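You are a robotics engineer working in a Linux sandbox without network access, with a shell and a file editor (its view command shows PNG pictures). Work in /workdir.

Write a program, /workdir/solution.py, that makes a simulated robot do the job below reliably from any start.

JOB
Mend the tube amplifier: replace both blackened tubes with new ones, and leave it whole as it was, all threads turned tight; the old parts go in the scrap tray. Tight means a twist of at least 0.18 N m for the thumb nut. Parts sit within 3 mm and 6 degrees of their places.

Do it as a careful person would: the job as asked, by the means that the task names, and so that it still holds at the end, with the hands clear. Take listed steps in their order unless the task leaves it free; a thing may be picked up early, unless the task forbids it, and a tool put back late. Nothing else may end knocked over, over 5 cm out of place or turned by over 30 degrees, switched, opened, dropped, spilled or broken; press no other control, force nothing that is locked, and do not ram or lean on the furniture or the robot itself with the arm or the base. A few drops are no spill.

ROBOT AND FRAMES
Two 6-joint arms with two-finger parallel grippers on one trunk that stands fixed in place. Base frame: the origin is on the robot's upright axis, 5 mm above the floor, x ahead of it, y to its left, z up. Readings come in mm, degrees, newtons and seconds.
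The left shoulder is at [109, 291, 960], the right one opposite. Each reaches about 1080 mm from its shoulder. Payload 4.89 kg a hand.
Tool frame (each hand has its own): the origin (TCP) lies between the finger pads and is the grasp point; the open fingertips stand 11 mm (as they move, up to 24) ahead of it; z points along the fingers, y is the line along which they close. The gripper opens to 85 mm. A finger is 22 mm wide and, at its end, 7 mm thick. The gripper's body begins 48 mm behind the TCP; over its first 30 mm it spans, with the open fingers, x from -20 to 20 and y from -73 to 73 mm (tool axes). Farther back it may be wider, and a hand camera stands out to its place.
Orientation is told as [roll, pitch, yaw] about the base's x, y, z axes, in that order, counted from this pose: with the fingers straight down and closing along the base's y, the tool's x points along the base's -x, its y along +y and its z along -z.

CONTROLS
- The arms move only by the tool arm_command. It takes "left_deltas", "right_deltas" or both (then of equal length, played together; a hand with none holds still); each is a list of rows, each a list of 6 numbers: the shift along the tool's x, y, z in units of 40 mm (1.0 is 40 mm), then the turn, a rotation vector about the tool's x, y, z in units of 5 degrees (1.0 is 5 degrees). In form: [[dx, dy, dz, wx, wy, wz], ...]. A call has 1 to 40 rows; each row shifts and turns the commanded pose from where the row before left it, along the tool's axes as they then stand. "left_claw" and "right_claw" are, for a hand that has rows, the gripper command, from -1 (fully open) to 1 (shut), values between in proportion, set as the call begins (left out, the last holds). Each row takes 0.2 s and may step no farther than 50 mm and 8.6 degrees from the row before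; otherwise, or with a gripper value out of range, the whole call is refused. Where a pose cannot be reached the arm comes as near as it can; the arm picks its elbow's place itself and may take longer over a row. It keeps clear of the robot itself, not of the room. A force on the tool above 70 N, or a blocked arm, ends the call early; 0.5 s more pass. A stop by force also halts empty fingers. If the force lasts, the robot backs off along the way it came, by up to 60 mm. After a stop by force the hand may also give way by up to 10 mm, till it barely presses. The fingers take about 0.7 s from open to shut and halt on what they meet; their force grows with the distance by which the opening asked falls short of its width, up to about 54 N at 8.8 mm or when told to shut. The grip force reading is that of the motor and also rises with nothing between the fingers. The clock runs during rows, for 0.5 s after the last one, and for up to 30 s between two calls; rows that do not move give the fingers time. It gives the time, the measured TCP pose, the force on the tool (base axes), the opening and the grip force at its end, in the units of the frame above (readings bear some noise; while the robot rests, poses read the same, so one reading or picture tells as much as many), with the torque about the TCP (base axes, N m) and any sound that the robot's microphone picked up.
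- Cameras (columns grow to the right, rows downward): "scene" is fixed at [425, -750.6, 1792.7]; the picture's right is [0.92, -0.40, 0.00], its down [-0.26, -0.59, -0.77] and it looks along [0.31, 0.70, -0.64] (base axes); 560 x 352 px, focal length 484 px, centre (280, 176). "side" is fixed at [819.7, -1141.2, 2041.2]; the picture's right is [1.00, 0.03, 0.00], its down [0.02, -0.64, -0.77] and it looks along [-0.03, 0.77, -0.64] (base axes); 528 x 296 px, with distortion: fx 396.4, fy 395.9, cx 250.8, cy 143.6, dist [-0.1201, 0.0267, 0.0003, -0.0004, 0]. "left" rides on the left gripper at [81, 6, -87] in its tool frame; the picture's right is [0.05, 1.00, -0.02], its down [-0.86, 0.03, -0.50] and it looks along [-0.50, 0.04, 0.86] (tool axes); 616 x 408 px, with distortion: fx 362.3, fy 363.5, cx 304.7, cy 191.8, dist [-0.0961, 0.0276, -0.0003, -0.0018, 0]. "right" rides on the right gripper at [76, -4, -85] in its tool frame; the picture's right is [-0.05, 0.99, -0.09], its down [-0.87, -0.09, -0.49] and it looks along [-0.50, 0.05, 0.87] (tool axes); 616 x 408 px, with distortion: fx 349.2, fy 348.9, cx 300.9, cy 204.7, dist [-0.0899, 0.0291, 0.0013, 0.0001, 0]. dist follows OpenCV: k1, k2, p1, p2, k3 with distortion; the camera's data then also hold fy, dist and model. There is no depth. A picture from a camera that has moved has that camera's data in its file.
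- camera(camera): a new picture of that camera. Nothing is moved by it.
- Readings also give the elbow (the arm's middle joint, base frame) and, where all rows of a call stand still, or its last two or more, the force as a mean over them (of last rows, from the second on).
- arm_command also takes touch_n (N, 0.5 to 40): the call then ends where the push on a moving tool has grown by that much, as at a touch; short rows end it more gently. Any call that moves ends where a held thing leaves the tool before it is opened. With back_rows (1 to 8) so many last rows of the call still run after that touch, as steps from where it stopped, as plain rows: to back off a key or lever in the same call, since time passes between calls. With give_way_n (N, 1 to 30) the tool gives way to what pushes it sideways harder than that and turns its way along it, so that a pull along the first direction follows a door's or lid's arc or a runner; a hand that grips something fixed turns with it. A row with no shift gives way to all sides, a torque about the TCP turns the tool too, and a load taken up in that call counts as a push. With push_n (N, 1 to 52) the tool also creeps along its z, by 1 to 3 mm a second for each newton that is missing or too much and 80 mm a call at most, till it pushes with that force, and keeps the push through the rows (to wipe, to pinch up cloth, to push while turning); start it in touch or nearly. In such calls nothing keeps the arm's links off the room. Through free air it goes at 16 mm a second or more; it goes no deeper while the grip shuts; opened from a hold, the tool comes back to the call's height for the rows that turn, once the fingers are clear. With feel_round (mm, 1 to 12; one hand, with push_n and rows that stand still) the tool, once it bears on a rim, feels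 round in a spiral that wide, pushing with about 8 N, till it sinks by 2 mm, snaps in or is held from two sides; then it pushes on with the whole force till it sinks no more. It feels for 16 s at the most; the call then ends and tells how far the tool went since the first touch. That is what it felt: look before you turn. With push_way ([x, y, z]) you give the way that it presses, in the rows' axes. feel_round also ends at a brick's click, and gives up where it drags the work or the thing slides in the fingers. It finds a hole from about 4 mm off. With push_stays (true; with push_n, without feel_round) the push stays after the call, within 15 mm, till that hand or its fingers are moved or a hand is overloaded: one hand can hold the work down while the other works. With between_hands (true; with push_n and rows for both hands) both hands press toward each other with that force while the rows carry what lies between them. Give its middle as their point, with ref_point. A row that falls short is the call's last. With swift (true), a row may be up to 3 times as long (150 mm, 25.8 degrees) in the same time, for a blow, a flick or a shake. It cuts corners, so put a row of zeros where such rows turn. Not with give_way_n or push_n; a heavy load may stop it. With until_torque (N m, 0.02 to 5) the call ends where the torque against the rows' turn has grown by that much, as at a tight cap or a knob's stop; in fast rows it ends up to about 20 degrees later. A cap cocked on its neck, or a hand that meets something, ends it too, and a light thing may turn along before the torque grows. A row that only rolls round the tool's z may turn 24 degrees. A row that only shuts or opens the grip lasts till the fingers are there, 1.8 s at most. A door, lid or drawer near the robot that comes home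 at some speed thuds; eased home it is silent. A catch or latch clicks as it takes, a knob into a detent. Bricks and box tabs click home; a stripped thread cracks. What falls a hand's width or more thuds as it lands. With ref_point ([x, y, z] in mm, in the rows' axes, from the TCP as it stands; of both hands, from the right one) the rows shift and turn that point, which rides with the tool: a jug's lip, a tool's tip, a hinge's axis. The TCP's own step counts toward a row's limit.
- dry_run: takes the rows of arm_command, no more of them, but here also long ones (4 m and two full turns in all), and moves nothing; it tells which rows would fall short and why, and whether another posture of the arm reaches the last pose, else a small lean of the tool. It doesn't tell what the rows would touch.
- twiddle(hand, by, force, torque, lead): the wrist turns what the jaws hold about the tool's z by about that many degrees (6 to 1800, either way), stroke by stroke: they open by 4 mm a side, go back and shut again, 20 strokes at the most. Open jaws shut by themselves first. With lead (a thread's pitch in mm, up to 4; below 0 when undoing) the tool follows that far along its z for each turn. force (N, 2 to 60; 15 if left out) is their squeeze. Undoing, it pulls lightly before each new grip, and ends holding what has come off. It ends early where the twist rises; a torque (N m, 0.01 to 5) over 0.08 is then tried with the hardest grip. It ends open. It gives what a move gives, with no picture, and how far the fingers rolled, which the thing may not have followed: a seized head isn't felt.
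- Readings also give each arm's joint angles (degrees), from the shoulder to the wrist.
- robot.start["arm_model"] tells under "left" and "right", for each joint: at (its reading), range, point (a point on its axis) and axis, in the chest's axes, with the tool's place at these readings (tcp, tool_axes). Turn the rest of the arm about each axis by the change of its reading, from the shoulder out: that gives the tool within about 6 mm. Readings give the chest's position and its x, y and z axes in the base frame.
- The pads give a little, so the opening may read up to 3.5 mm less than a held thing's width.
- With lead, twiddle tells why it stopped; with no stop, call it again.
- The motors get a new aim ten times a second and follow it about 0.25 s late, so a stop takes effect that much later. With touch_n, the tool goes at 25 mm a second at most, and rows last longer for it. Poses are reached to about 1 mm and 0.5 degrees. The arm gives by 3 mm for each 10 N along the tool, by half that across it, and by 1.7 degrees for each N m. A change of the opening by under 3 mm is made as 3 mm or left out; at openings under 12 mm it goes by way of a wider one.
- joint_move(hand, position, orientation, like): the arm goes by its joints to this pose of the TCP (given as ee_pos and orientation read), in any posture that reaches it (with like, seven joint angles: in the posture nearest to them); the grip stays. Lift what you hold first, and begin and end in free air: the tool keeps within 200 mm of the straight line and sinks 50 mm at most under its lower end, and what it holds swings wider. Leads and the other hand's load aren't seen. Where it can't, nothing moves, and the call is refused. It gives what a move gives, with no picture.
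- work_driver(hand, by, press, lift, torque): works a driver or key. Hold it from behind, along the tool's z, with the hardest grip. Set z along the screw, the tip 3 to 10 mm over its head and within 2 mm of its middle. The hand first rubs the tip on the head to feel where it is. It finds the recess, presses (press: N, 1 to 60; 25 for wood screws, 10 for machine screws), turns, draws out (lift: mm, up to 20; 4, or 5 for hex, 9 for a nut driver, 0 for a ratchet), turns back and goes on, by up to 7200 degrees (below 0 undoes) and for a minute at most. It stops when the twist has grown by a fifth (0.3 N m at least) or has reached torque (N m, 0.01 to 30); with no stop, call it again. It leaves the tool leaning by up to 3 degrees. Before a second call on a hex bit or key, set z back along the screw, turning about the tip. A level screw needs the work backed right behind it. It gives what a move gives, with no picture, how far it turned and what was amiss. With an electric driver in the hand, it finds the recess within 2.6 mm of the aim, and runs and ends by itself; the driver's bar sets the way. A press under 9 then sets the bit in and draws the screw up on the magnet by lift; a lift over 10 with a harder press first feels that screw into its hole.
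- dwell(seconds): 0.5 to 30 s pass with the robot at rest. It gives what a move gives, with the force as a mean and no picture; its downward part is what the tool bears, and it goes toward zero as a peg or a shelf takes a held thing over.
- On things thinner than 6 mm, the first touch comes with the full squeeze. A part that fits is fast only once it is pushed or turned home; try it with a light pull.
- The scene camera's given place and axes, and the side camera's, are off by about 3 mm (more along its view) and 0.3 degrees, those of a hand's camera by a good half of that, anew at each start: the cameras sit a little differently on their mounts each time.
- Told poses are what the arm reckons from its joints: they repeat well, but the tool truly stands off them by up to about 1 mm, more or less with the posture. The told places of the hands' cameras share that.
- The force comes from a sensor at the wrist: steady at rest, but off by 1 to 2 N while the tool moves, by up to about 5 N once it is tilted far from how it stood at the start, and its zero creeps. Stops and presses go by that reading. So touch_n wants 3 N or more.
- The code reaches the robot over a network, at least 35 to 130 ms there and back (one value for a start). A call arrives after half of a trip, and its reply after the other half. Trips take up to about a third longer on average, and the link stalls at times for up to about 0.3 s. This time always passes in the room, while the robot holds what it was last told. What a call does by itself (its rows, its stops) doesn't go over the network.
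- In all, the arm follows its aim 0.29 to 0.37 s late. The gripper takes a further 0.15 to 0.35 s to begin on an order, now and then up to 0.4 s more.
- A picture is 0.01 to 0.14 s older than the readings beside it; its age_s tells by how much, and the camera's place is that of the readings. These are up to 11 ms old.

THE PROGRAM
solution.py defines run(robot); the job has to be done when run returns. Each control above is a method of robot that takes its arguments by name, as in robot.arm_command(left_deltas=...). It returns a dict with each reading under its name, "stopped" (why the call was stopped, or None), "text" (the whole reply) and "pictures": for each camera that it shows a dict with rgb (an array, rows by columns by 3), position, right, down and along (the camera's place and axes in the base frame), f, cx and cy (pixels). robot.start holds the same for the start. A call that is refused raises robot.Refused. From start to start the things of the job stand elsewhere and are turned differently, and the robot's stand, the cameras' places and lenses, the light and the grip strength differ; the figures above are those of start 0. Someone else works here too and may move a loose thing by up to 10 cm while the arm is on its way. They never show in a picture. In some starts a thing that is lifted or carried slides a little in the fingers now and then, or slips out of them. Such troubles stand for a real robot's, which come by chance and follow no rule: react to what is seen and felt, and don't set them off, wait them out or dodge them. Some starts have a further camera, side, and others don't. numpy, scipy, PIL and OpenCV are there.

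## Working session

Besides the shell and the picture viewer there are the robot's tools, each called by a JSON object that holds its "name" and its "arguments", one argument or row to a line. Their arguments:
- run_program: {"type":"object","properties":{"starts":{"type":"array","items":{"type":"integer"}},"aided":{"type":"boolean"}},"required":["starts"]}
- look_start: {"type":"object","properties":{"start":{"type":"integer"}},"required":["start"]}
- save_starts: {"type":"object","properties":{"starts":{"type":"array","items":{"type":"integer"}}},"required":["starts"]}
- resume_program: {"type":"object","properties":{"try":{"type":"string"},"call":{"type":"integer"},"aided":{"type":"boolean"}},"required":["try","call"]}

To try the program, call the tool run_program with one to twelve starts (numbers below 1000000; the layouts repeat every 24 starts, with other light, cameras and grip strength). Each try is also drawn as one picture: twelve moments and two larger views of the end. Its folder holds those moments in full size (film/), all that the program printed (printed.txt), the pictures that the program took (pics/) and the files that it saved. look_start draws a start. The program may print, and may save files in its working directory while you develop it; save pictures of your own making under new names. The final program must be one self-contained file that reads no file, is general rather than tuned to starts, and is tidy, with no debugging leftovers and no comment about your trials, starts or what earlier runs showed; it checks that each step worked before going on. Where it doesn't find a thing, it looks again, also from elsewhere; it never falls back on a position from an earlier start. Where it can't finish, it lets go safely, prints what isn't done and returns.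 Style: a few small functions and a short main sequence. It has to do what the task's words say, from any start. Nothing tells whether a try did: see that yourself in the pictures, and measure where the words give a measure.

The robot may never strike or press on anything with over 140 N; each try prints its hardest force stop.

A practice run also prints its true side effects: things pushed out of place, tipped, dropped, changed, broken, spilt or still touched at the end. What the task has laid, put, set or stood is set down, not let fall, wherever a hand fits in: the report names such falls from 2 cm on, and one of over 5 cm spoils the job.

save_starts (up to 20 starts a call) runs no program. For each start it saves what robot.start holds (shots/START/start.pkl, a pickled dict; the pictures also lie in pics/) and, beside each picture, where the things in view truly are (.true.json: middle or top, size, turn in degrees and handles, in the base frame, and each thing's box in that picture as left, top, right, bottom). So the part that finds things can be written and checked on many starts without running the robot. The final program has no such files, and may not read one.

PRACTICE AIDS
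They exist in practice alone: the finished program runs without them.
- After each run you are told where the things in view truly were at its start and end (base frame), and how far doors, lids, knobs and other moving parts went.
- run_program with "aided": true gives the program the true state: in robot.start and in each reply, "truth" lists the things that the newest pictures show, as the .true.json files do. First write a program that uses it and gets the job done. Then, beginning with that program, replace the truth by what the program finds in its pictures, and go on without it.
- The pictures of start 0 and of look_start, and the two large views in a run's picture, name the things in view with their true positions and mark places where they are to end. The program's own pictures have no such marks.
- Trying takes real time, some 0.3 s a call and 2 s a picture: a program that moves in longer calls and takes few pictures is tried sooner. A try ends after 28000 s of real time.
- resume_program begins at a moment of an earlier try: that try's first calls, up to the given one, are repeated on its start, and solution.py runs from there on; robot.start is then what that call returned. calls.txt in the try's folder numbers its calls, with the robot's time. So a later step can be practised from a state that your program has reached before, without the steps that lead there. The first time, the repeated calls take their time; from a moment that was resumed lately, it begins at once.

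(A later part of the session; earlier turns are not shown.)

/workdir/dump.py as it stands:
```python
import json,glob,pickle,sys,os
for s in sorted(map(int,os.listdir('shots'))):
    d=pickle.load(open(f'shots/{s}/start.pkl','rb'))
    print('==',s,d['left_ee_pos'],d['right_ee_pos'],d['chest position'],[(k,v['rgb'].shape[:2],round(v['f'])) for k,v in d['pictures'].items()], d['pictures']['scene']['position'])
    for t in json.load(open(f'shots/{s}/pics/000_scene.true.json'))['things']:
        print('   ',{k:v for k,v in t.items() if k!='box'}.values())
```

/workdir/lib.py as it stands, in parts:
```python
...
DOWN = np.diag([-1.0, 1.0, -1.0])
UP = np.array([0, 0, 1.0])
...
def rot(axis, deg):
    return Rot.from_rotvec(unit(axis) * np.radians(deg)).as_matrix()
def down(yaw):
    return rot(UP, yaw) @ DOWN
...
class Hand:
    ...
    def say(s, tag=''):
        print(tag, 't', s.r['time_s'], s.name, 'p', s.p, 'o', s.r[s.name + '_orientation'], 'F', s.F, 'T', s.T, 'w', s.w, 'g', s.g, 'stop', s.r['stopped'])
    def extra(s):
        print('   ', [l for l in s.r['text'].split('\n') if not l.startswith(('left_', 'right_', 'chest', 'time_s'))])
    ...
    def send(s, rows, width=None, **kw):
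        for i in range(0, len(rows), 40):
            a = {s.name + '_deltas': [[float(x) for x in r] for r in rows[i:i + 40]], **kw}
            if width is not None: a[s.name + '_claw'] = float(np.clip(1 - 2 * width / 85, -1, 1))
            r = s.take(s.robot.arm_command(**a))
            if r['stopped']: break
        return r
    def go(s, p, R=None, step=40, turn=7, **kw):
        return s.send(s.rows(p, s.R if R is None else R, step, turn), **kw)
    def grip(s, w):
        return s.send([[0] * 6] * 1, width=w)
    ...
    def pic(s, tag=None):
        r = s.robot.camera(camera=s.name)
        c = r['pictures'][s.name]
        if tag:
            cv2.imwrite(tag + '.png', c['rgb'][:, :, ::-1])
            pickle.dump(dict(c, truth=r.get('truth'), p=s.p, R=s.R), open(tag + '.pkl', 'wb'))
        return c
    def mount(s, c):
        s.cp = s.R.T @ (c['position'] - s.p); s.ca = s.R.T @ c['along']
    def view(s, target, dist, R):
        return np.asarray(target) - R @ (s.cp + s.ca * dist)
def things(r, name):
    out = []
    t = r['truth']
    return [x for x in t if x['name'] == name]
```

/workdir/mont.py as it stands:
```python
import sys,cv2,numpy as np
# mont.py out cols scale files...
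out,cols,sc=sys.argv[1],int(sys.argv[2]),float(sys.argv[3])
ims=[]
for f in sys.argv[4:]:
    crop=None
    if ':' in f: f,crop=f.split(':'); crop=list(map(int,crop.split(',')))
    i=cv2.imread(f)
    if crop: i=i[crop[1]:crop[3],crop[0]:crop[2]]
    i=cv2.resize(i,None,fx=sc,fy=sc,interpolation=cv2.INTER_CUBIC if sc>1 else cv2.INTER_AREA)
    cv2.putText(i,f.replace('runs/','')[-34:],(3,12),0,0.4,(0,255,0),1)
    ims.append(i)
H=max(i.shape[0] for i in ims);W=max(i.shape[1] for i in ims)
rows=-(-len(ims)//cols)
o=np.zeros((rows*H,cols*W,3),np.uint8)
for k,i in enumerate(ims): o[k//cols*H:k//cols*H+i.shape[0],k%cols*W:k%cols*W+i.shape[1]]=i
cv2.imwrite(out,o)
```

{"name": "resume_program", "arguments": {
  "try": "004_start0",
  "call": 46,
  "aided": true
}}

```text
start 0: the program ran to its end; ended at 487 s after 18 calls; force stops 0; side effects: none; picture: runs/005_start0/film.png
truly, at the start (base frame, mm): tube cage middle [843.0, 258.0, 846.0], turned -73.0 degrees; red-based tube middle [838.0, 67.0, 787.0], turned -53.0 degrees; red-based tube middle [931.0, -25.0, 759.0], turned -101.0 degrees; thumb nut middle [826.0, 316.0, 905.0], turned -73.0 degrees; thumb nut middle [860.0, 200.0, 906.0], turned -165.0 degrees; blackened tube middle [836.0, 283.0, 839.0], turned -73.0 degrees; blackened tube middle [851.0, 233.0, 839.0], turned -73.0 degrees; scrap tray top [743.0, 63.0, 748.0], turned 93.0 degrees
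truly, at the end (base frame, mm): tube retainer middle [843.0, 258.0, 888.0], turned -73.0 degrees; tube cage middle [801.0, 550.0, 796.0], turned 0.0 degrees; red-based tube middle [838.0, 67.0, 787.0], turned -53.0 degrees; red-based tube middle [931.0, -25.0, 759.0], turned -101.0 degrees; thumb nut middle [770.0, 479.0, 750.0], turned -169.0 degrees; blackened tube middle [836.0, 283.0, 839.0], turned -73.0 degrees; blackened tube middle [851.0, 233.0, 839.0], turned -73.0 degrees; scrap tray top [743.0, 63.0, 748.0], turned 93.0 degrees; amplifier chassis middle [827.0, 294.0, 826.0], turned -73.0 degrees; repair board middle [799.0, 280.0, 746.0], turned -87.0 degrees; scrap tray middle [743.0, 63.0, 759.0], turned 93.0 degrees
72.7] F [ 1.   0.1 -1.1] T [-0.01  0.15  0.  ] w 54.4 g 32.9 stop None
 t 474.7 left p [ 800.9  550.6 1026.8] o [0.3, 0.1, -0.1] F [ 0.1 -0.6 -1.2] T [0.09 0.   0.  ] w 54.4 g 33.1 stop None
 t 476.4 left p [800.5 549.2 860.8] o [0.1, -0.3, -0.2] F [ 0.5 -0.6 -0.6] T [0.09 0.07 0.01] w 54.4 g 33.1 stop None
 t 479.1 left p [800.4 549.8 844. ] o [0.0, -0.2, -0.2] F [-0.4 -0.5  1.7] T [0.04 0.12 0.04] w 54.4 g 33.2 stop stopped in row 11 (left hand): the force on the tool changed by as much as was asked; the commanded pose now lies on the row's line, as far along as the tool got
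 t 484.5 left p [825.4 237.9 976.7] o [0.0, 0.3, 16.6] F [ 0.1 -0.4  0.9] T [0.06 0.03 0.01] w 85.0 g 0.1 stop None
[{'name': 'tube retainer', 'centre': [843.0, 258.0, 888.0], 'size': [140.0, 21.0, 10.0], 'yaw': -73.0, 'tilt': 0, 'foot_top_z': [884.0, 893.0]}, {'name': 'tube cage', 'centre': [801.0, 550.0, 796.0], 'size': [157.0, 54.0, 105.0], 'yaw': 0.0, 'tilt': 0, 'foot_top_z': [744.0, 848.0]}, {'name': 'red-based tube', 'centre': [838.0, 67.0, 787.0], 'size': [31.0, 31.0, 87.0], 'yaw': -53.0, 'tilt': 0, 'foot_top_z': [744.0, 831.0]}, {'name': 'red-based tube', 'centre': [931.0, -25.0, 759.0], 'size': [31.0, 31.0, 87.0], 'yaw': -101.0, 'tilt': 91, 'foot_top_z': [740.0, 777.0]}, {'name': 'thumb nut', 'centre': [721.0, 480.0, 750.0], 'size': [26.0, 26.0, 13.0], 'yaw': 105.0, 'tilt': 0, 'foot_top_z': [744.0, 756.0]}, {'name': 'thumb nut', 'centre': [770.0, 479.0, 750.0], 'size': [26.0, 26.0, 13.0], 'yaw': -169.0, 'tilt': 0, 'foot_top_z': [744.0, 756.0]}, {'name': 'blackened tube', 'centre': [836.0, 283.0, 839.0], 'size': [31.0, 31.0, 87.0], 'yaw': -73.0, 'tilt': 0, 'foot_top_z': [795.0, 882.0]}, {'name': 'blackened tube', 'centre': [851.0, 233.0, 839.0], 'size': [31.0, 31.0, 87.0], 'yaw': -73.0, 'tilt': 0, 'foot_top_z': [795.0, 882.0]}, {'name': 'scrap tray', 'top': [743.0, 63.0, 748.0], 'size': [123.0, 95.0], 'yaw': 93.0}, {'name': 'amplifier chassis', 'centre': [827.0, 294.0, 826.0], 'size': [252.0, 147.0, 166.0], 'yaw': -73.0, 'tilt': 0, 'foot_top_z': [744.0, 909.0]}, {'name': 'repair board', 'centre': [799.0, 280.0, 746.0], 'size': [640.0, 271.0, 22.0], 'yaw': -87.0, 'tilt': 0, 'foot_top_z': [735.0, 757.0]}, {'name': 'scrap tray', 'centre': [743.0, 63.0, 759.0], 'size': [134.0, 105.0, 31.0], 'yaw': 93.0, 'tilt': 0, 'foot_top_z': [744.0, 774.0]}]
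 t 486.6 left p [760.8 218.3 909.3] o [-0.2, -40.2, 17.0] F [1.  0.5 3.7] T [-0.15  0.46  0.  ] w 85.0 g 0.1 stop None
39.56451344490051
```

```bash
cd /workdir; cd runs/005*; python3 ../../mont.py ../../v/a.png 2 1.3 c0.png c1.png top.png front.png
```

```text
(no output)
```

View /workdir/v/a.png

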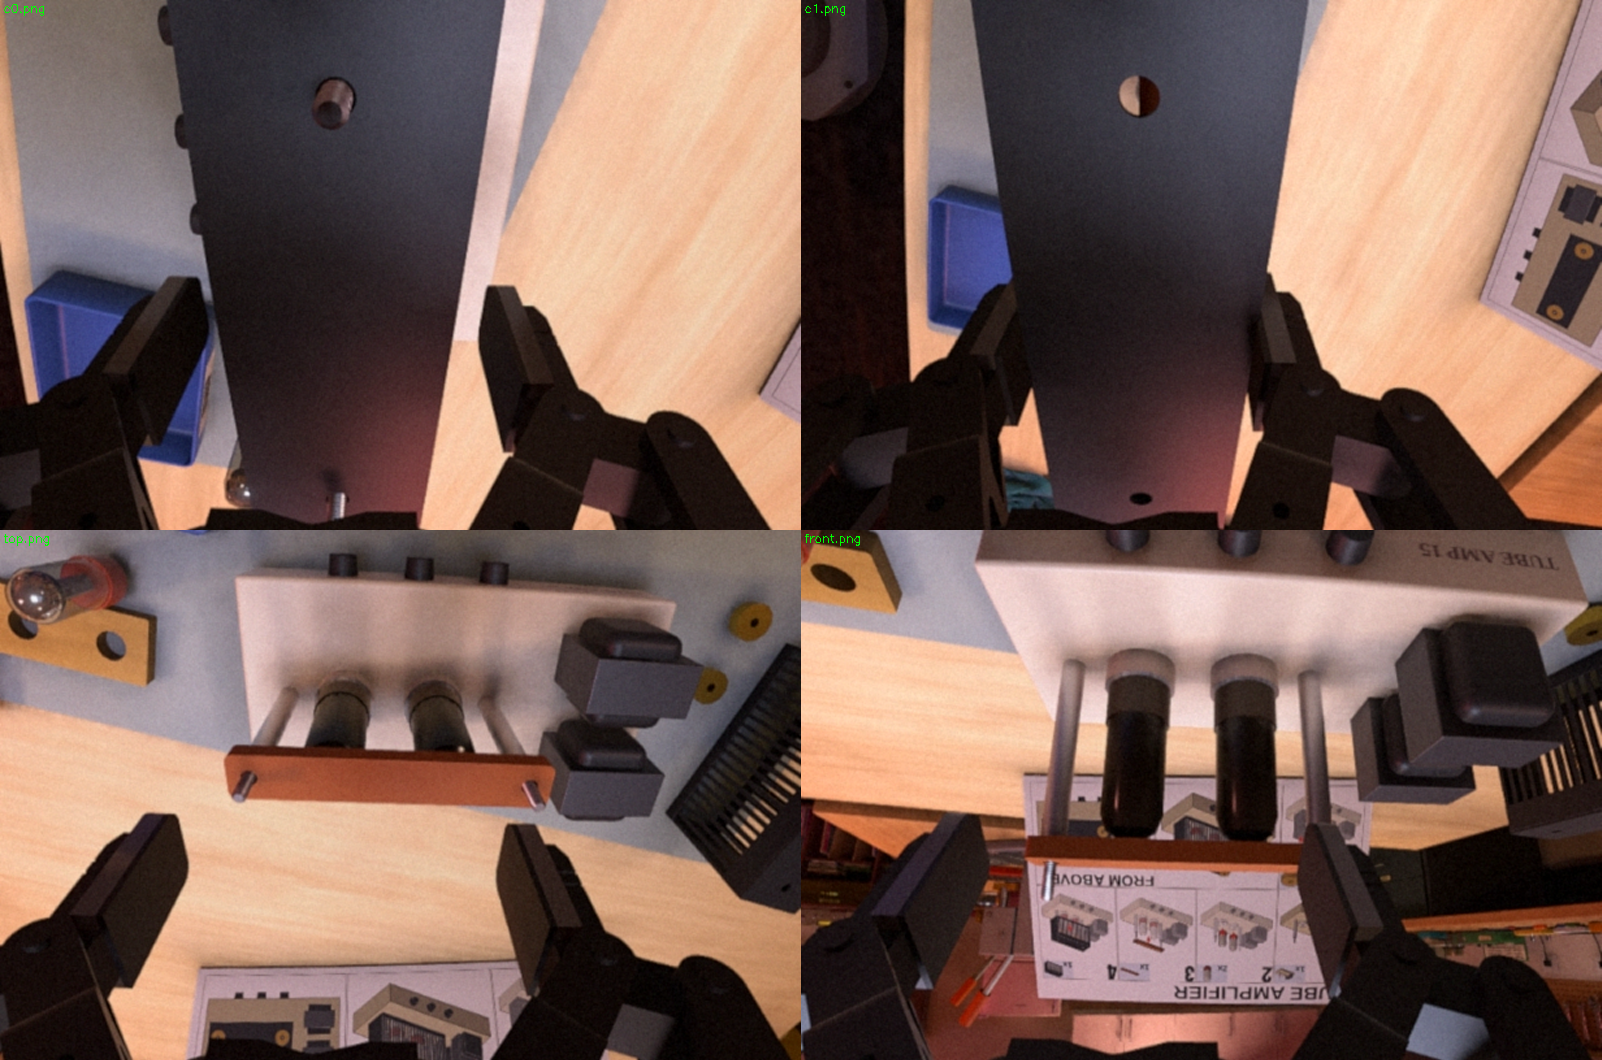

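```bash
cd /workdir
cat > e1.py <<'E'
def strip(robot, L):
    R = down(17-90)
    c = np.array([843,258,899-5.])
    L.go(c + [0, 0, 60], R, width=75)
    L.go(c, R, step=25)
    L.grip(48)
    L.go(L.p + [0,0,130], step=20)
    R2 = down(0)
    L.go([800,550,1025], R2)
    L.go([800,550,850], R2)
    L.go([800,550,835], R2, step=2, touch_n=4)
    L.grip(85)
    L.go(L.p+[0,0,150])
    c = np.array([843,258,884+22.])
    L.go(c + [0, 0, 60], R, width=40); L.pic('r0')
    L.go(c, R, step=20); L.grip(15); L.say('ret'); L.pic('r1')
    L.go(L.p + [0,0,50], step=10); L.say(); L.pic('r2')
    L.go([800,640,960], R2); L.go([800,640,775], R2); L.go([800,640,750], R2, step=2, touch_n=4); L.say()
    L.grip(35); L.go([800,640,960], R2)
def run(robot):
    L, Rr = Hand(robot, 'left'), Hand(robot, 'right')
    L.mount(L.pic()); Rr.mount(Rr.pic())
    strip(robot, L)
    R = down(17-90)
    for k, c in enumerate(([836,283,870.],[851,233,870.])):
        c = np.array(c)
        L.go(c+[0,0,90], R, width=50); L.pic(f'o{k}')
        L.go(c, R, step=20); L.grip(24); L.say('grip'); L.pic(f'og{k}')
        for i in range(6):
            L.send([[0,0,-3/40,0,0,0]]); L.say('pull'); L.extra()
        L.go(c+[0,0,140], R)
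        if k == 0:
            L.go([700, 150, 1050], rot([1,0,0], -90) @ down(-90)); L.say(); print(L.R)
            Rv = rot([1,0,0], 60) @ down(90)
            Rr.go(Rr.view(L.p + L.R[:,2]*70, 170, Rv), Rv); Rr.say(); Rr.pic('base')
            print(things(robot.camera(camera='right'), 'blackened tube'))
            Rv = rot([1,0,0], 10) @ down(90)
            Rr.go(Rr.view(L.p + L.R[:,2]*70, 170, Rv), Rv); Rr.say(); Rr.pic('base2')
            Rr.go([500,-200,1150], DOWN)
            L.go([750, 150, 1000], R)
        L.go([743, 63 + 50*(k-.5), 960], R)
        L.go([743, 63 + 50*(k-.5), 835], R); L.go(L.p - [0,0,25], step=2, touch_n=4); L.say()
        L.grip(45); L.go(L.p + [0,0,140]); L.pic(f'tray{k}')
    L.grip(85)
    for y in (17, -73):
        R = down(y)
        L.go(L.view([843, 258, 805], 220, R), R); L.say(); L.pic(f'sock{y}')
    R = rot(UP, 17) @ rot([0,1,0], -15) @ DOWN
    L.go(L.view([843, 258, 805], 250, R), R, width=10)
    L.go(L.view([843, 258, 805], 150, R), R); L.say(); L.pic(f'sockn')
E
cat lib.py e1.py > solution.py
```

```text
(no output)
```

{"name": "resume_program", "arguments": {
  "try": "004_start0",
  "call": 46,
  "aided": true
}}

```text
start 0: the program ran to its end; ended at 574 s after 75 calls; force stops 0; side effects: none; picture: runs/006_start0/film.png
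truly, at the start (base frame, mm): tube cage middle [843.0, 258.0, 846.0], turned -73.0 degrees; red-based tube middle [838.0, 67.0, 787.0], turned -53.0 degrees; red-based tube middle [931.0, -25.0, 759.0], turned -101.0 degrees; thumb nut middle [826.0, 316.0, 905.0], turned -73.0 degrees; thumb nut middle [860.0, 200.0, 906.0], turned -165.0 degrees; blackened tube middle [836.0, 283.0, 839.0], turned -73.0 degrees; blackened tube middle [851.0, 233.0, 839.0], turned -73.0 degrees; scrap tray top [743.0, 63.0, 748.0], turned 93.0 degrees
truly, at the end (base frame, mm): tube cage middle [801.0, 550.0, 796.0], turned -1.0 degrees; red-based tube middle [838.0, 67.0, 787.0], turned -53.0 degrees; red-based tube middle [931.0, -25.0, 759.0], turned -101.0 degrees; thumb nut middle [721.0, 480.0, 750.0], turned 105.0 degrees; thumb nut middle [770.0, 479.0, 750.0], turned -169.0 degrees; blackened tube middle [743.0, 52.0, 763.0], turned 31.0 degrees; blackened tube middle [743.0, 106.0, 763.0], turned -105.0 degrees; scrap tray top [743.0, 63.0, 748.0], turned 93.0 degrees; amplifier chassis middle [831.0, 285.0, 826.0], turned -73.0 degrees; repair board middle [799.0, 280.0, 746.0], turned -87.0 degrees; scrap tray middle [743.0, 63.0, 759.0], turned 93.0 degrees; amplifier leaflet middle [1229.0, 400.0, 867.0], turned -70.0 degrees
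1063.0]}, {'name': 'blackened tube', 'centre': [850.0, 233.0, 839.0], 'size': [31.0, 31.0, 87.0], 'yaw': -74.0, 'tilt': 0, 'foot_top_z': [795.0, 882.0]}]
 t 523.1 right p [ 705.    60.1 1105.4] o [0.2, -10.1, 89.9] F [-0.1 -0.7 -0.6] T [ 0.15 -0.01  0.02] w 85.3 g 0.3 stop None
 t 535.1 left p [743.1  38.7 822.9] o [0.2, 0.2, -72.6] F [ 0.4 -0.9  0.8] T [0.15 0.09 0.03] w 28.8 g 21.2 stop stopped in row 9 (left hand): the force on the tool changed by as much as was asked; the commanded pose now lies on the row's line, as far along as the tool got
grip t 545.3 left p [850.2 233.2 870.1] o [-0.3, -0.1, -73.1] F [-4.7 -0.7  1.9] T [ 0.01 -0.02  0.04] w 28.8 g 20.8 stop None
pull t 546.3 left p [850.3 233.2 870.1] o [-0.4, -0.1, -73.1] F [-3.6 -0.5 -3.7] T [-0.04 -0.05  0.02] w 28.8 g 20.5 stop None
    ["left joints allow a turn about the tool's z of: [100.0, -240.0]"]
pull t 547.2 left p [850.3 233.2 870.1] o [-0.4, -0.1, -73.1] F [-2.9 -0.8 -9.9] T [-0.04 -0.13  0.03] w 28.8 g 20.3 stop None
    ["left joints allow a turn about the tool's z of: [100.0, -240.0]"]
pull t 548.1 left p [850.6 233.3 870.2] o [-0.4, -0.1, -73.0] F [ -1.4  -1.2 -18.6] T [-0.06 -0.05  0.09] w 28.8 g 20.7 stop None
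    ["left joints allow a turn about the tool's z of: [100.0, -240.0]"]
pull t 549.0 left p [850.8 235.3 873.8] o [-0.4, -0.2, -72.9] F [ -1.4   2.6 -22.4] T [0.03 0.06 0.11] w 28.8 g 20.5 stop None
    ["left joints allow a turn about the tool's z of: [100.0, -240.0]"]
pull t 549.9 left p [851.1 236.5 875.9] o [-0.5, 0.0, -72.9] F [ -1.6   3.9 -23.8] T [0.09 0.03 0.12] w 28.8 g 20.4 stop None
    ["left joints allow a turn about the tool's z of: [100.0, -240.0]"]
pull t 550.8 left p [851.2 237.6 878.2] o [-0.4, 0.1, -72.8] F [ -1.2   6.4 -24.4] T [0.07 0.12 0.12] w 28.8 g 20.4 stop None
    ["left joints allow a turn about the tool's z of: [100.0, -240.0]"]
 t 558.0 left p [743.8  87.1 823.7] o [0.1, 0.0, -73.2] F [-0.3 -0.7  0.5] T [ 0.09 -0.03  0.01] w 28.8 g 20.5 stop stopped in row 9 (left hand): the force on the tool changed by as much as was asked; the commanded pose now lies on the row's line, as far along as the tool got
 t 565.9 left p [818.7 234.7 907.9] o [0.0, 0.0, 16.8] F [ 0.  -1.2  0.4] T [0.17 0.   0.01] w 85.3 g 0.1 stop None
 t 569.4 left p [819.9 283.9 908.1] o [-0.1, 0.0, -73.2] F [0.8 0.1 0.5] T [0.   0.11 0.03] w 85.3 g 0.1 stop None
 t 574.3 left p [839.2 244.4 846.5] o [0.0, -15.1, 17.1] F [ 0.  -0.7  1.3] T [0.07 0.06 0.05] w 9.4 g 0.2 stop None
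```

```bash
cd /workdir; cd runs/006*; head -18 printed.txt | cut -c1-200;  python3 ../../mont.py ../../v/a.png 3 0.9 r0.png r1.png r2.png o0.png og0.png tray1.png; python3 ../../mont.py ../../v/b.png 2 1.3 base.png base2.png sock17.png sockn.png
```

```text
ret t 485.3 left p [842.7 258.4 906. ] o [-0.1, -0.2, -72.9] F [0.6 0.  1. ] T [0.03 0.08 0.02] w 21.6 g 31.3 stop None
 t 487.1 left p [842.3 258.4 956. ] o [-0.1, -0.2, -72.9] F [ 0.7 -0.8 -0.9] T [0.11 0.11 0.01] w 21.6 g 31.5 stop None
 t 494.5 left p [800.  640.1 758.7] o [-0.1, 0.1, 0.1] F [1.2 0.7 1.3] T [-0.06  0.15  0.01] w 21.2 g 31.7 stop stopped in row 11 (left hand): the force on the tool changed by as much as was asked; th
grip t 506.4 left p [836.3 281.1 870.3] o [0.2, -0.3, -73.2] F [-1.3 -2.3  0.4] T [0.   0.05 0.01] w 28.8 g 20.5 stop None
pull t 507.4 left p [836.2 281.1 870.3] o [0.2, -0.3, -73.2] F [-0.2 -2.8 -5. ] T [ 0.03 -0.05  0.02] w 28.8 g 20.6 stop None
    ["left joints allow a turn about the tool's z of: [100.0, -240.0]"]
pull t 508.3 left p [836.2 281.1 870.3] o [0.2, -0.4, -73.2] F [  1.3  -3.  -10.6] T [ 0.01 -0.1   0.01] w 28.8 g 20.4 stop None
    ["left joints allow a turn about the tool's z of: [100.0, -240.0]"]
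pull t 509.2 left p [836.2 281.1 870.3] o [0.1, -0.4, -73.2] F [  2.7  -3.1 -16.1] T [-0.01 -0.14 -0.01] w 28.8 g 21.0 stop None
    ["left joints allow a turn about the tool's z of: [100.0, -240.0]"]
pull t 510.1 left p [836.2 281.2 870.4] o [0.0, -0.4, -73.2] F [  4.1  -3.3 -21.7] T [-0.04 -0.13 -0.02] w 28.8 g 20.3 stop None
    ["left joints allow a turn about the tool's z of: [100.0, -240.0]"]
pull t 511.0 left p [835.8 281.8 871. ] o [-0.2, -0.5, -73.3] F [  3.4  -2.6 -26.6] T [-0.08 -0.14 -0.1 ] w 28.8 g 20.8 stop None
    ["left joints allow a turn about the tool's z of: [100.0, -240.0]"]
pull t 511.9 left p [837.6 282.7 888. ] o [0.2, -0.3, -73.1] F [ 0.5  0.1 -1. ] T [-0.01  0.09  0.02] w 28.8 g 20.6 stop None
    ["left joints allow a turn about the tool's z of: [100.0, -240.0]", 'heard: pop']
 t 516.9 left p [ 700.2  149.2 1049.6] o [-3.3, -89.0, -86.5] F [8.6 0.3 4.5] T [ 0.65 -0.01 -1.31] w 28.8 g 20.7 stop None
[[-0.00106544  0.99999337  0.00348137]
```

View /workdir/v/a.png

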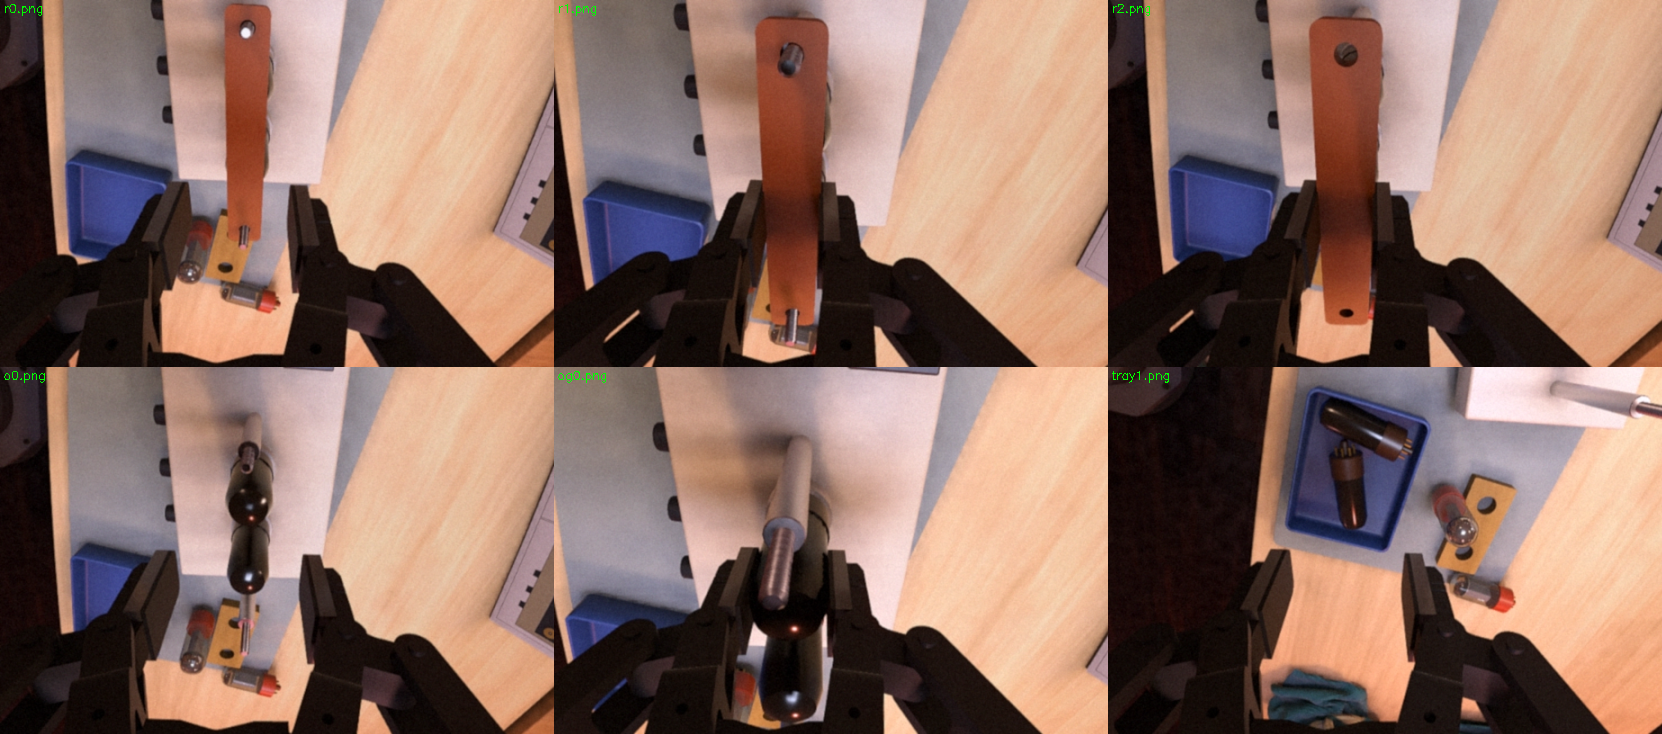

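View /workdir/v/b.png

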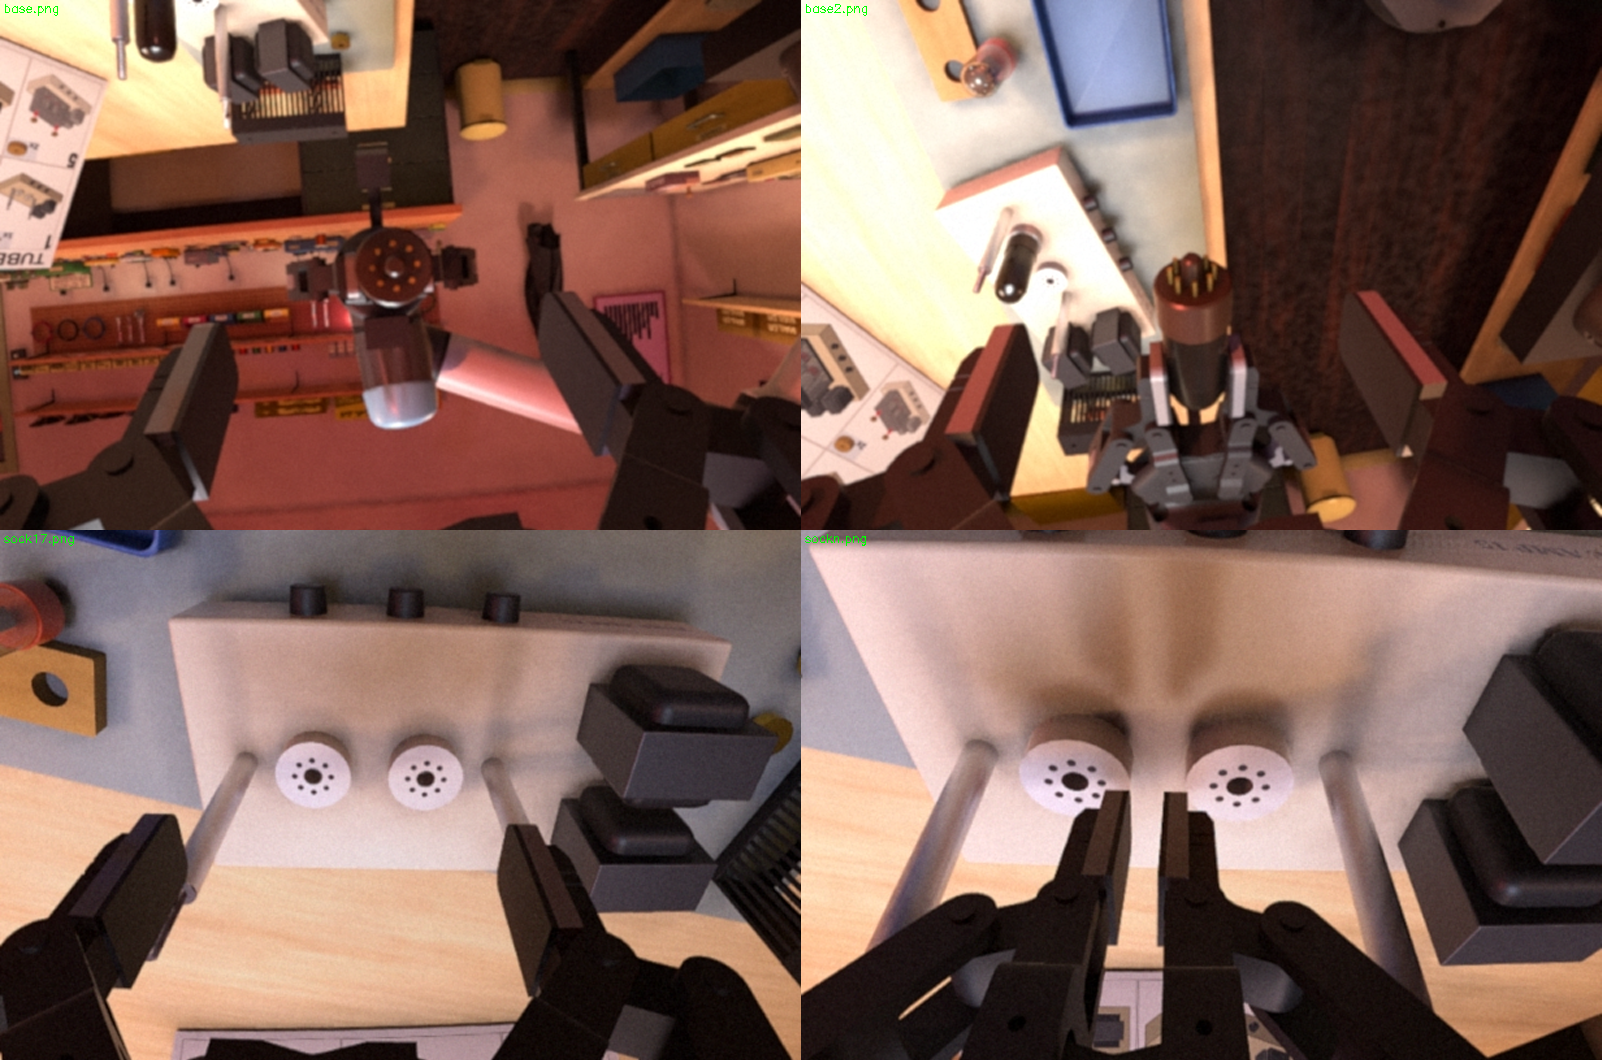

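{"name": "save_starts", "arguments": {
  "starts": [26,38,27,35,24,37]
}}

```text
shots/26: start.pkl, pics/000_scene.true.json, pics/000_right.true.json, pics/000_left.true.json, pics/000_side.true.json
shots/38: start.pkl, pics/000_scene.true.json, pics/000_right.true.json, pics/000_left.true.json, pics/000_side.true.json
start 27: the simulator could not run this start; take another
shots/35: start.pkl, pics/000_scene.true.json, pics/000_right.true.json, pics/000_left.true.json, pics/000_side.true.json
shots/24: start.pkl, pics/000_scene.true.json, pics/000_right.true.json, pics/000_left.true.json, pics/000_side.true.json
shots/37: start.pkl, pics/000_scene.true.json, pics/000_right.true.json, pics/000_left.true.json, pics/000_side.true.json
```

```bash
cd /workdir; python3 dump.py | awk '/^== (24|26|27|35|37|38) /{p=1} p' | grep -v -e blackened -e shirt| cut -c1-170
```

```text
== 24 [580.9, 447.4, 1167.2] [472.8, -36.4, 1113.5] [0.1, 0.0, 959.9] [('scene', (352, 560), 433), ('right', (408, 616), 411), ('left', (408, 616), 376), ('side', (296, 5
    dict_values(['tube cage', [843.0, 258.0, 846.0], [157.0, 54.0, 105.0], -73.0, 0, [794.0, 899.0]])
    dict_values(['red-based tube', [838.0, 67.0, 787.0], [31.0, 31.0, 87.0], -53.0, 0, [743.0, 831.0]])
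    dict_values(['red-based tube', [919.0, -27.0, 758.0], [31.0, 31.0, 87.0], -84.0, 91, [740.0, 777.0]])
    dict_values(['thumb nut', [826.0, 316.0, 905.0], [26.0, 26.0, 13.0], -73.0, 0, [899.0, 911.0]])
    dict_values(['thumb nut', [860.0, 200.0, 906.0], [26.0, 26.0, 13.0], -165.0, 0, [899.0, 912.0]])
    dict_values(['scrap tray', [743.0, 63.0, 748.0], [123.0, 95.0], 93.0])
== 26 [522.7, 203.2, 1163.0] [618.5, -284.2, 1089.4] [0.0, -0.0, 960.0] [('scene', (352, 560), 484), ('right', (408, 616), 359), ('left', (408, 616), 374), ('side', (296,
    dict_values(['tube cage', [855.0, 86.0, 844.0], [151.0, 52.0, 101.0], -113.0, 0, [794.0, 895.0]])
    dict_values(['red-based tube', [1025.0, -98.0, 752.0], [30.0, 30.0, 84.0], 174.0, 91, [730.0, 774.0]])
    dict_values(['red-based tube', [924.0, -142.0, 760.0], [30.0, 30.0, 84.0], 86.0, 91, [744.0, 776.0]])
    dict_values(['thumb nut', [878.0, 139.0, 901.0], [25.0, 25.0, 12.0], -162.0, 0, [895.0, 907.0]])
    dict_values(['thumb nut', [832.0, 33.0, 901.0], [25.0, 25.0, 12.0], -112.0, 0, [895.0, 908.0]])
    dict_values(['scrap tray', [767.0, -170.0, 749.0], [126.0, 107.0], -126.0])
    dict_values(['scrap tray', [767.0, -170.0, 760.0], [137.0, 118.0, 29.0], -126.0, 0, [745.0, 774.0]])
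== 35 [481.4, 287.3, 1135.9] [532.6, -173.4, 1129.4] [0.1, 0.0, 959.9] [('scene', (352, 560), 474), ('right', (408, 616), 382), ('left', (408, 616), 358), ('side', (296, 
    dict_values(['tube cage', [873.0, 80.0, 846.0], [150.0, 52.0, 100.0], -94.0, 0, [796.0, 896.0]])
    dict_values(['red-based tube', [838.0, -93.0, 789.0], [30.0, 30.0, 83.0], -13.0, 0, [748.0, 831.0]])
    dict_values(['red-based tube', [842.0, -217.0, 754.0], [30.0, 30.0, 83.0], 175.0, 91, [736.0, 772.0]])
    dict_values(['thumb nut', [877.0, 138.0, 903.0], [25.0, 25.0, 12.0], 77.0, 0, [897.0, 909.0]])
    dict_values(['thumb nut', [870.0, 23.0, 903.0], [25.0, 25.0, 12.0], 143.0, 0, [897.0, 909.0]])
    dict_values(['scrap tray', [751.0, -98.0, 752.0], [111.0, 103.0], 80.0])
    dict_values(['scrap tray', [751.0, -98.0, 763.0], [120.0, 114.0, 30.0], 80.0, 0, [748.0, 778.0]])
== 37 [579.0, 381.0, 1100.6] [458.9, -121.3, 1184.5] [0.1, 0.1, 960.1] [('scene', (352, 560), 484), ('right', (408, 616), 377), ('left', (408, 616), 343), ('side', (296, 
    dict_values(['tube cage', [887.0, 158.0, 840.0], [151.0, 52.0, 100.0], -93.0, 0, [789.0, 890.0]])
    dict_values(['red-based tube', [833.0, 33.0, 756.0], [30.0, 30.0, 84.0], -164.0, 91, [740.0, 772.0]])
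    dict_values(['red-based tube', [949.0, -63.0, 756.0], [30.0, 30.0, 84.0], 123.0, 91, [740.0, 772.0]])
    dict_values(['thumb nut', [890.0, 215.0, 896.0], [25.0, 25.0, 12.0], 72.0, 0, [890.0, 902.0]])
    dict_values(['thumb nut', [884.0, 100.0, 896.0], [25.0, 25.0, 12.0], -93.0, 0, [890.0, 902.0]])
    dict_values(['scrap tray', [796.0, -72.0, 745.0], [112.0, 107.0], -170.0])
== 38 [563.4, 569.0, 1189.7] [385.6, -44.9, 1207.0] [0.1, 0.0, 960.0] [('scene', (352, 560), 484), ('right', (408, 616), 403), ('left', (408, 616), 374), ('side', (296, 5
    dict_values(['tube cage', [828.0, 338.0, 860.0], [160.0, 55.0, 106.0], -105.0, 0, [806.0, 913.0]])
    dict_values(['red-based tube', [1107.0, 328.0, 762.0], [32.0, 32.0, 89.0], 177.0, 91, [740.0, 784.0]])
    dict_values(['red-based tube', [866.0, 69.0, 771.0], [32.0, 32.0, 89.0], 23.0, 91, [753.0, 788.0]])
    dict_values(['thumb nut', [844.0, 397.0, 920.0], [27.0, 27.0, 13.0], -28.0, 0, [914.0, 927.0]])
    dict_values(['thumb nut', [812.0, 279.0, 920.0], [27.0, 27.0, 13.0], -144.0, 0, [914.0, 927.0]])
    dict_values(['scrap tray', [743.0, 180.0, 759.0], [128.0, 104.0], -104.0])
```

```bash
cd /workdir
python3 - <<'E'
s=open('/workdir/e1.py').read()
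s=s[:s.index('def run')]
open('/workdir/strip.py','w').write(s)
E
cat > e1.py <<'E'
def tr(robot, L):
    print('      ', [(t['centre'], t['yaw'], t['tilt']) for t in robot.camera(camera='scene')['truth'] if 'black' in t['name']])
def s(L, tag):
    print(tag, L.p, L.r['left_orientation'], 'F', L.F, 'T', L.T, L.r.get('heard', ''), L.r['stopped'] or '')
def run(robot):
    L, Rr = Hand(robot, 'left'), Hand(robot, 'right')
    strip(robot, L)
    R = down(17-90)
    c = np.array([836,283,870.])
    L.go(c+[0,0,90], R, width=50)
    L.go(c, R, step=20); L.grip(22); s(L,'grip')
    for a in (1,1,-3,-1,2):
        L.send([[0,0,0,0,0,a*.6]]); s(L, 'twist')
    L.send([[0,0,-2/40,0,0,0]]*3); s(L,'pull')
    for a in (1,-2,2,-2,1):
        L.send([[0,0,0,a*.2,0,0]]*3, ref_point=[0,0,65]); s(L,'rock')
    tr(robot, L)
    L.send([[0,0,-2/40,0,0,0]]*12); s(L,'pull')
    tr(robot, L)
    R2 = down(17-90+22)
    L.go(c+[0,0,16], R2); s(L,'above'); tr(robot, L)
    for i in range(6):
        L.send([[0,0,3/40,0,0,0]]); s(L,'push')
    tr(robot, L)
    for i in range(7):
        L.send([[0,0,0,0,0,.8]], push_n=8); s(L,'turn')
    tr(robot, L)
    for i in range(9):
        L.send([[0,0,3/40,0,0,0]]); s(L,'push')
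        if L.F[2]>50: break
    tr(robot, L)
    L.go(L.p)
    L.grip(45); s(L,'open'); tr(robot, L)
    L.grip(22); L.go(c+[0,0,30], R, step=3); s(L,'pull')
    L.go(c+[0,0,130], R)
    L.go([866,62,1000], R); L.pic('holder')
E
cat lib.py strip.py e1.py > solution.py
cat > geo.py <<'E'
import numpy as np, cv2, pickle
def K(c): return np.array([[c['f'],0,c['cx']],[0,c.get('fy',c['f']),c['cy']],[0,0,1.]])
def D(c): return np.array(c.get('dist',[0,0,0,0,0]),float)
def A(c): return np.array([c['right'],c['down'],c['along']],float)
def proj(c,P):
    P=np.asarray(P,float).reshape(-1,3)
    return cv2.projectPoints((P-c['position'])@A(c).T,np.zeros(3),np.zeros(3),K(c),D(c))[0].reshape(-1,2)
def onz(c,uv,z):
    u=cv2.undistortPoints(np.array(uv,float).reshape(-1,1,2),K(c),D(c)).reshape(-1,2)
    d=np.c_[u,np.ones(len(u))]@A(c)
    return c['position']+d*((z-c['position'][2])/d[:,2:])
def ld(f): return pickle.load(open(f,'rb'))
E
python3 -c "
from geo import *
c=ld('runs/003_start0/lie.pkl')
f=lambda x,y:((x-801)/1.3,(y-530)/1.3)
print(onz(c,[f(1351,714),f(1481,743),f(1323,718),f(1379,710),f(1312,636),f(1266,757),f(1494,797)],757).round(1))
"
```

```text
[[883.3  17.  757. ]
 [879.8  75.1 757. ]
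 [887.4   8.  757. ]
 [879.   26.2 757. ]
 [862.4  -9.3 757. ]
 [907.7  -4.9 757. ]
 [901.2 101.8 757. ]]
```

```bash
cd /workdir; sed -i '$d' e1.py; cat >> e1.py <<'E'
    R = down(0)
    L.go([800,150,1000], R); L.go([880,100,940], R); L.go([880,75,860], R); s(L,'holder'); L.pic('holder')
    L.go([880,75,810], R, step=2, touch_n=4); s(L,'touch'); tr(robot, L)
    L.send([[0]*6]*3, push_n=8, feel_round=3); s(L,'feel'); L.extra(); tr(robot, L)
    L.go(L.p); L.grip(45); robot.dwell(seconds=1); tr(robot, L); L.pic('holder2')
    L.go(L.p+[0,0,60]); tr(robot, L); L.pic('holder3')
E
cat lib.py strip.py e1.py > solution.py
```

```text
(no output)
```

{"name": "resume_program", "arguments": {
  "try": "004_start0",
  "call": 46,
  "aided": true
}}

```text
start 0: the program ran to its end; ended at 587 s after 87 calls; force stops 0; side effects: none; picture: runs/008_start0/film.png
truly, at the start (base frame, mm): tube cage middle [843.0, 258.0, 846.0], turned -73.0 degrees; red-based tube middle [838.0, 67.0, 787.0], turned -53.0 degrees; red-based tube middle [931.0, -25.0, 759.0], turned -101.0 degrees; thumb nut middle [826.0, 316.0, 905.0], turned -73.0 degrees; thumb nut middle [860.0, 200.0, 906.0], turned -165.0 degrees; blackened tube middle [836.0, 283.0, 839.0], turned -73.0 degrees; blackened tube middle [851.0, 233.0, 839.0], turned -73.0 degrees; scrap tray top [743.0, 63.0, 748.0], turned 93.0 degrees
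truly, at the end (base frame, mm): tube retainer middle [800.0, 641.0, 740.0], turned 0.0 degrees; tube cage middle [801.0, 550.0, 796.0], turned 0.0 degrees; red-based tube middle [838.0, 67.0, 787.0], turned -53.0 degrees; red-based tube middle [931.0, -25.0, 759.0], turned -101.0 degrees; thumb nut middle [721.0, 480.0, 750.0], turned 105.0 degrees; thumb nut middle [771.0, 479.0, 750.0], turned -169.0 degrees; blackened tube middle [882.0, 76.0, 789.0], turned -5.0 degrees; blackened tube middle [850.0, 233.0, 839.0], turned -74.0 degrees; scrap tray top [744.0, 63.0, 748.0], turned 93.0 degrees; scrap tray middle [744.0, 63.0, 759.0], turned 93.0 degrees; repair board middle [799.0, 280.0, 746.0], turned -87.0 degrees; amplifier chassis middle [826.0, 293.0, 826.0], turned -74.0 degrees; teal band t-shirt middle [825.0, -351.0, 767.0], its own corners (two of the hem, then the upper outer ends) [[746.0, -360.0, 736.0], [818.0, -347.0, 736.0], [880.0, -446.0, 736.0], [766.0, -277.0, 736.0]], the middle of its top edge [910.0, -368.0, 740.0], 20% lying open
.0] F [-1.5 -0.6  8.2] T [0.01 0.09 0.01]  
turn [836.3 283.1 872.4] [-0.3, -0.2, -63.0] F [-0.5 -0.2  8.2] T [-0.06  0.05  0.01]  
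turn [835.9 283.1 872.4] [0.0, -0.5, -67.3] F [-0.1 -1.   8.2] T [-0.03 -0.03  0.02]  
turn [835.8 283.2 872.4] [0.0, -0.5, -71.0] F [ 0.4 -1.   5.8] T [-0.01  0.04  0.01]  
turn [836.1 283.  872.4] [0.0, -0.4, -74.9] F [-0.7 -1.   8.7] T [0.08 0.2  0.02]  
turn [835.9 283.  872.4] [-0.1, -0.4, -79.2] F [-0.5 -0.8  8.4] T [0.02 0.13 0.02]  
       [([836.0, 283.0, 840.0], -83.0, 0), ([850.0, 233.0, 839.0], -74.0, 0)]
push [836.3 282.8 872.3] [-0.1, -0.3, -79.1] F [-1.6 -0.9 11.6] T [0.09 0.14 0.01]  
push [836.1 282.8 872.2] [0.0, -0.4, -79.1] F [-1.3 -1.1 16.7] T [0.03 0.17 0.01]  
push [835.4 282.6 871.5] [-0.1, -0.3, -79.1] F [-6.3 -0.1 20.9] T [0.02 0.25 0.02] snap 
push [835.4 282.5 871.4] [0.0, -0.3, -79.1] F [-5.7  0.6 26.4] T [0.   0.35 0.03]  
push [835.5 282.6 871.4] [-0.1, -0.3, -79.1] F [-8.1 -1.4 31.9] T [0.03 0.38 0.06]  
push [835.5 282.5 871.4] [0.0, -0.3, -79.1] F [-8.4  0.8 37.1] T [0.   0.44 0.05]  
push [835.7 282.2 870.2] [0.2, -0.3, -79.0] F [-10.3   0.7  41.5] T [0.05 0.31 0.08]  
push [835.7 282.3 865.7] [0.1, -0.4, -79.0] F [-9.8 -2.2 40.1] T [0.14 0.36 0.07]  
push [835.5 282.1 864.3] [0.1, -0.4, -79.0] F [-10.9  -1.7  43.4] T [0.06 0.39 0.07]  
       [([836.0, 283.0, 839.0], -83.0, 0), ([850.0, 233.0, 839.0], -74.0, 0)]
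open [835.3 282.2 864.1] [0.1, -0.4, -79.0] F [ 0.2 -0.9  1.6] T [0.13 0.03 0.02]  
       [([836.0, 283.0, 839.0], -83.0, 0), ([850.0, 233.0, 839.0], -74.0, 0)]
pull [835.5 282.5 864.7] [-0.4, -0.4, -73.8] F [  2.1  -5.4 -24.9] T [-0.02 -0.39 -0.15]  
holder [879.6  74.8 860.5] [0.1, 0.0, 0.3] F [-0.2 -0.5 -0.3] T [ 0.08 -0.01  0.  ]  
touch [879.9  75.3 814.8] [0.0, 0.0, 0.2] F [ 0.8 -0.1  1. ] T [0.01 0.15 0.02]  stopped in row 26 (left hand): the force on the tool changed by as much as was asked; the commanded pose now lies on the row's line, as far along as the tool got
       [([880.0, 75.0, 789.0], -4.0, 0), ([850.0, 233.0, 839.0], -74.0, 0)]
feel [882.7  75.6 814.6] [-0.1, -0.1, -0.8] F [0.7 0.9 7. ] T [0.12 0.07 0.  ]  
    ["left joints allow a turn about the tool's z of: [190.0, -160.0]", 'the left tool went since the first touch: [2.6, 0.3, 0.0]']
       [([882.0, 76.0, 789.0], -5.0, 0), ([850.0, 233.0, 839.0], -74.0, 0)]
       [([882.0, 76.0, 789.0], -5.0, 0), ([850.0, 233.0, 839.0], -74.0, 0)]
       [([882.0, 76.0, 789.0], -5.0, 0), ([850.0, 233.0, 839.0], -74.0, 0)]
```

```bash
cd /workdir; cd runs/007*; head -42 printed.txt | cut -c1-170;  python3 ../../mont.py ../../v/a.png 3 0.8 holder.png holder2.png holder3.png
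```

```text
bash: cd: runs/007*: No such file or directory
head: cannot open 'printed.txt' for reading: No such file or directory
python3.13: can't open file '/workdir/../../mont.py': [Errno 2] No such file or directory
```

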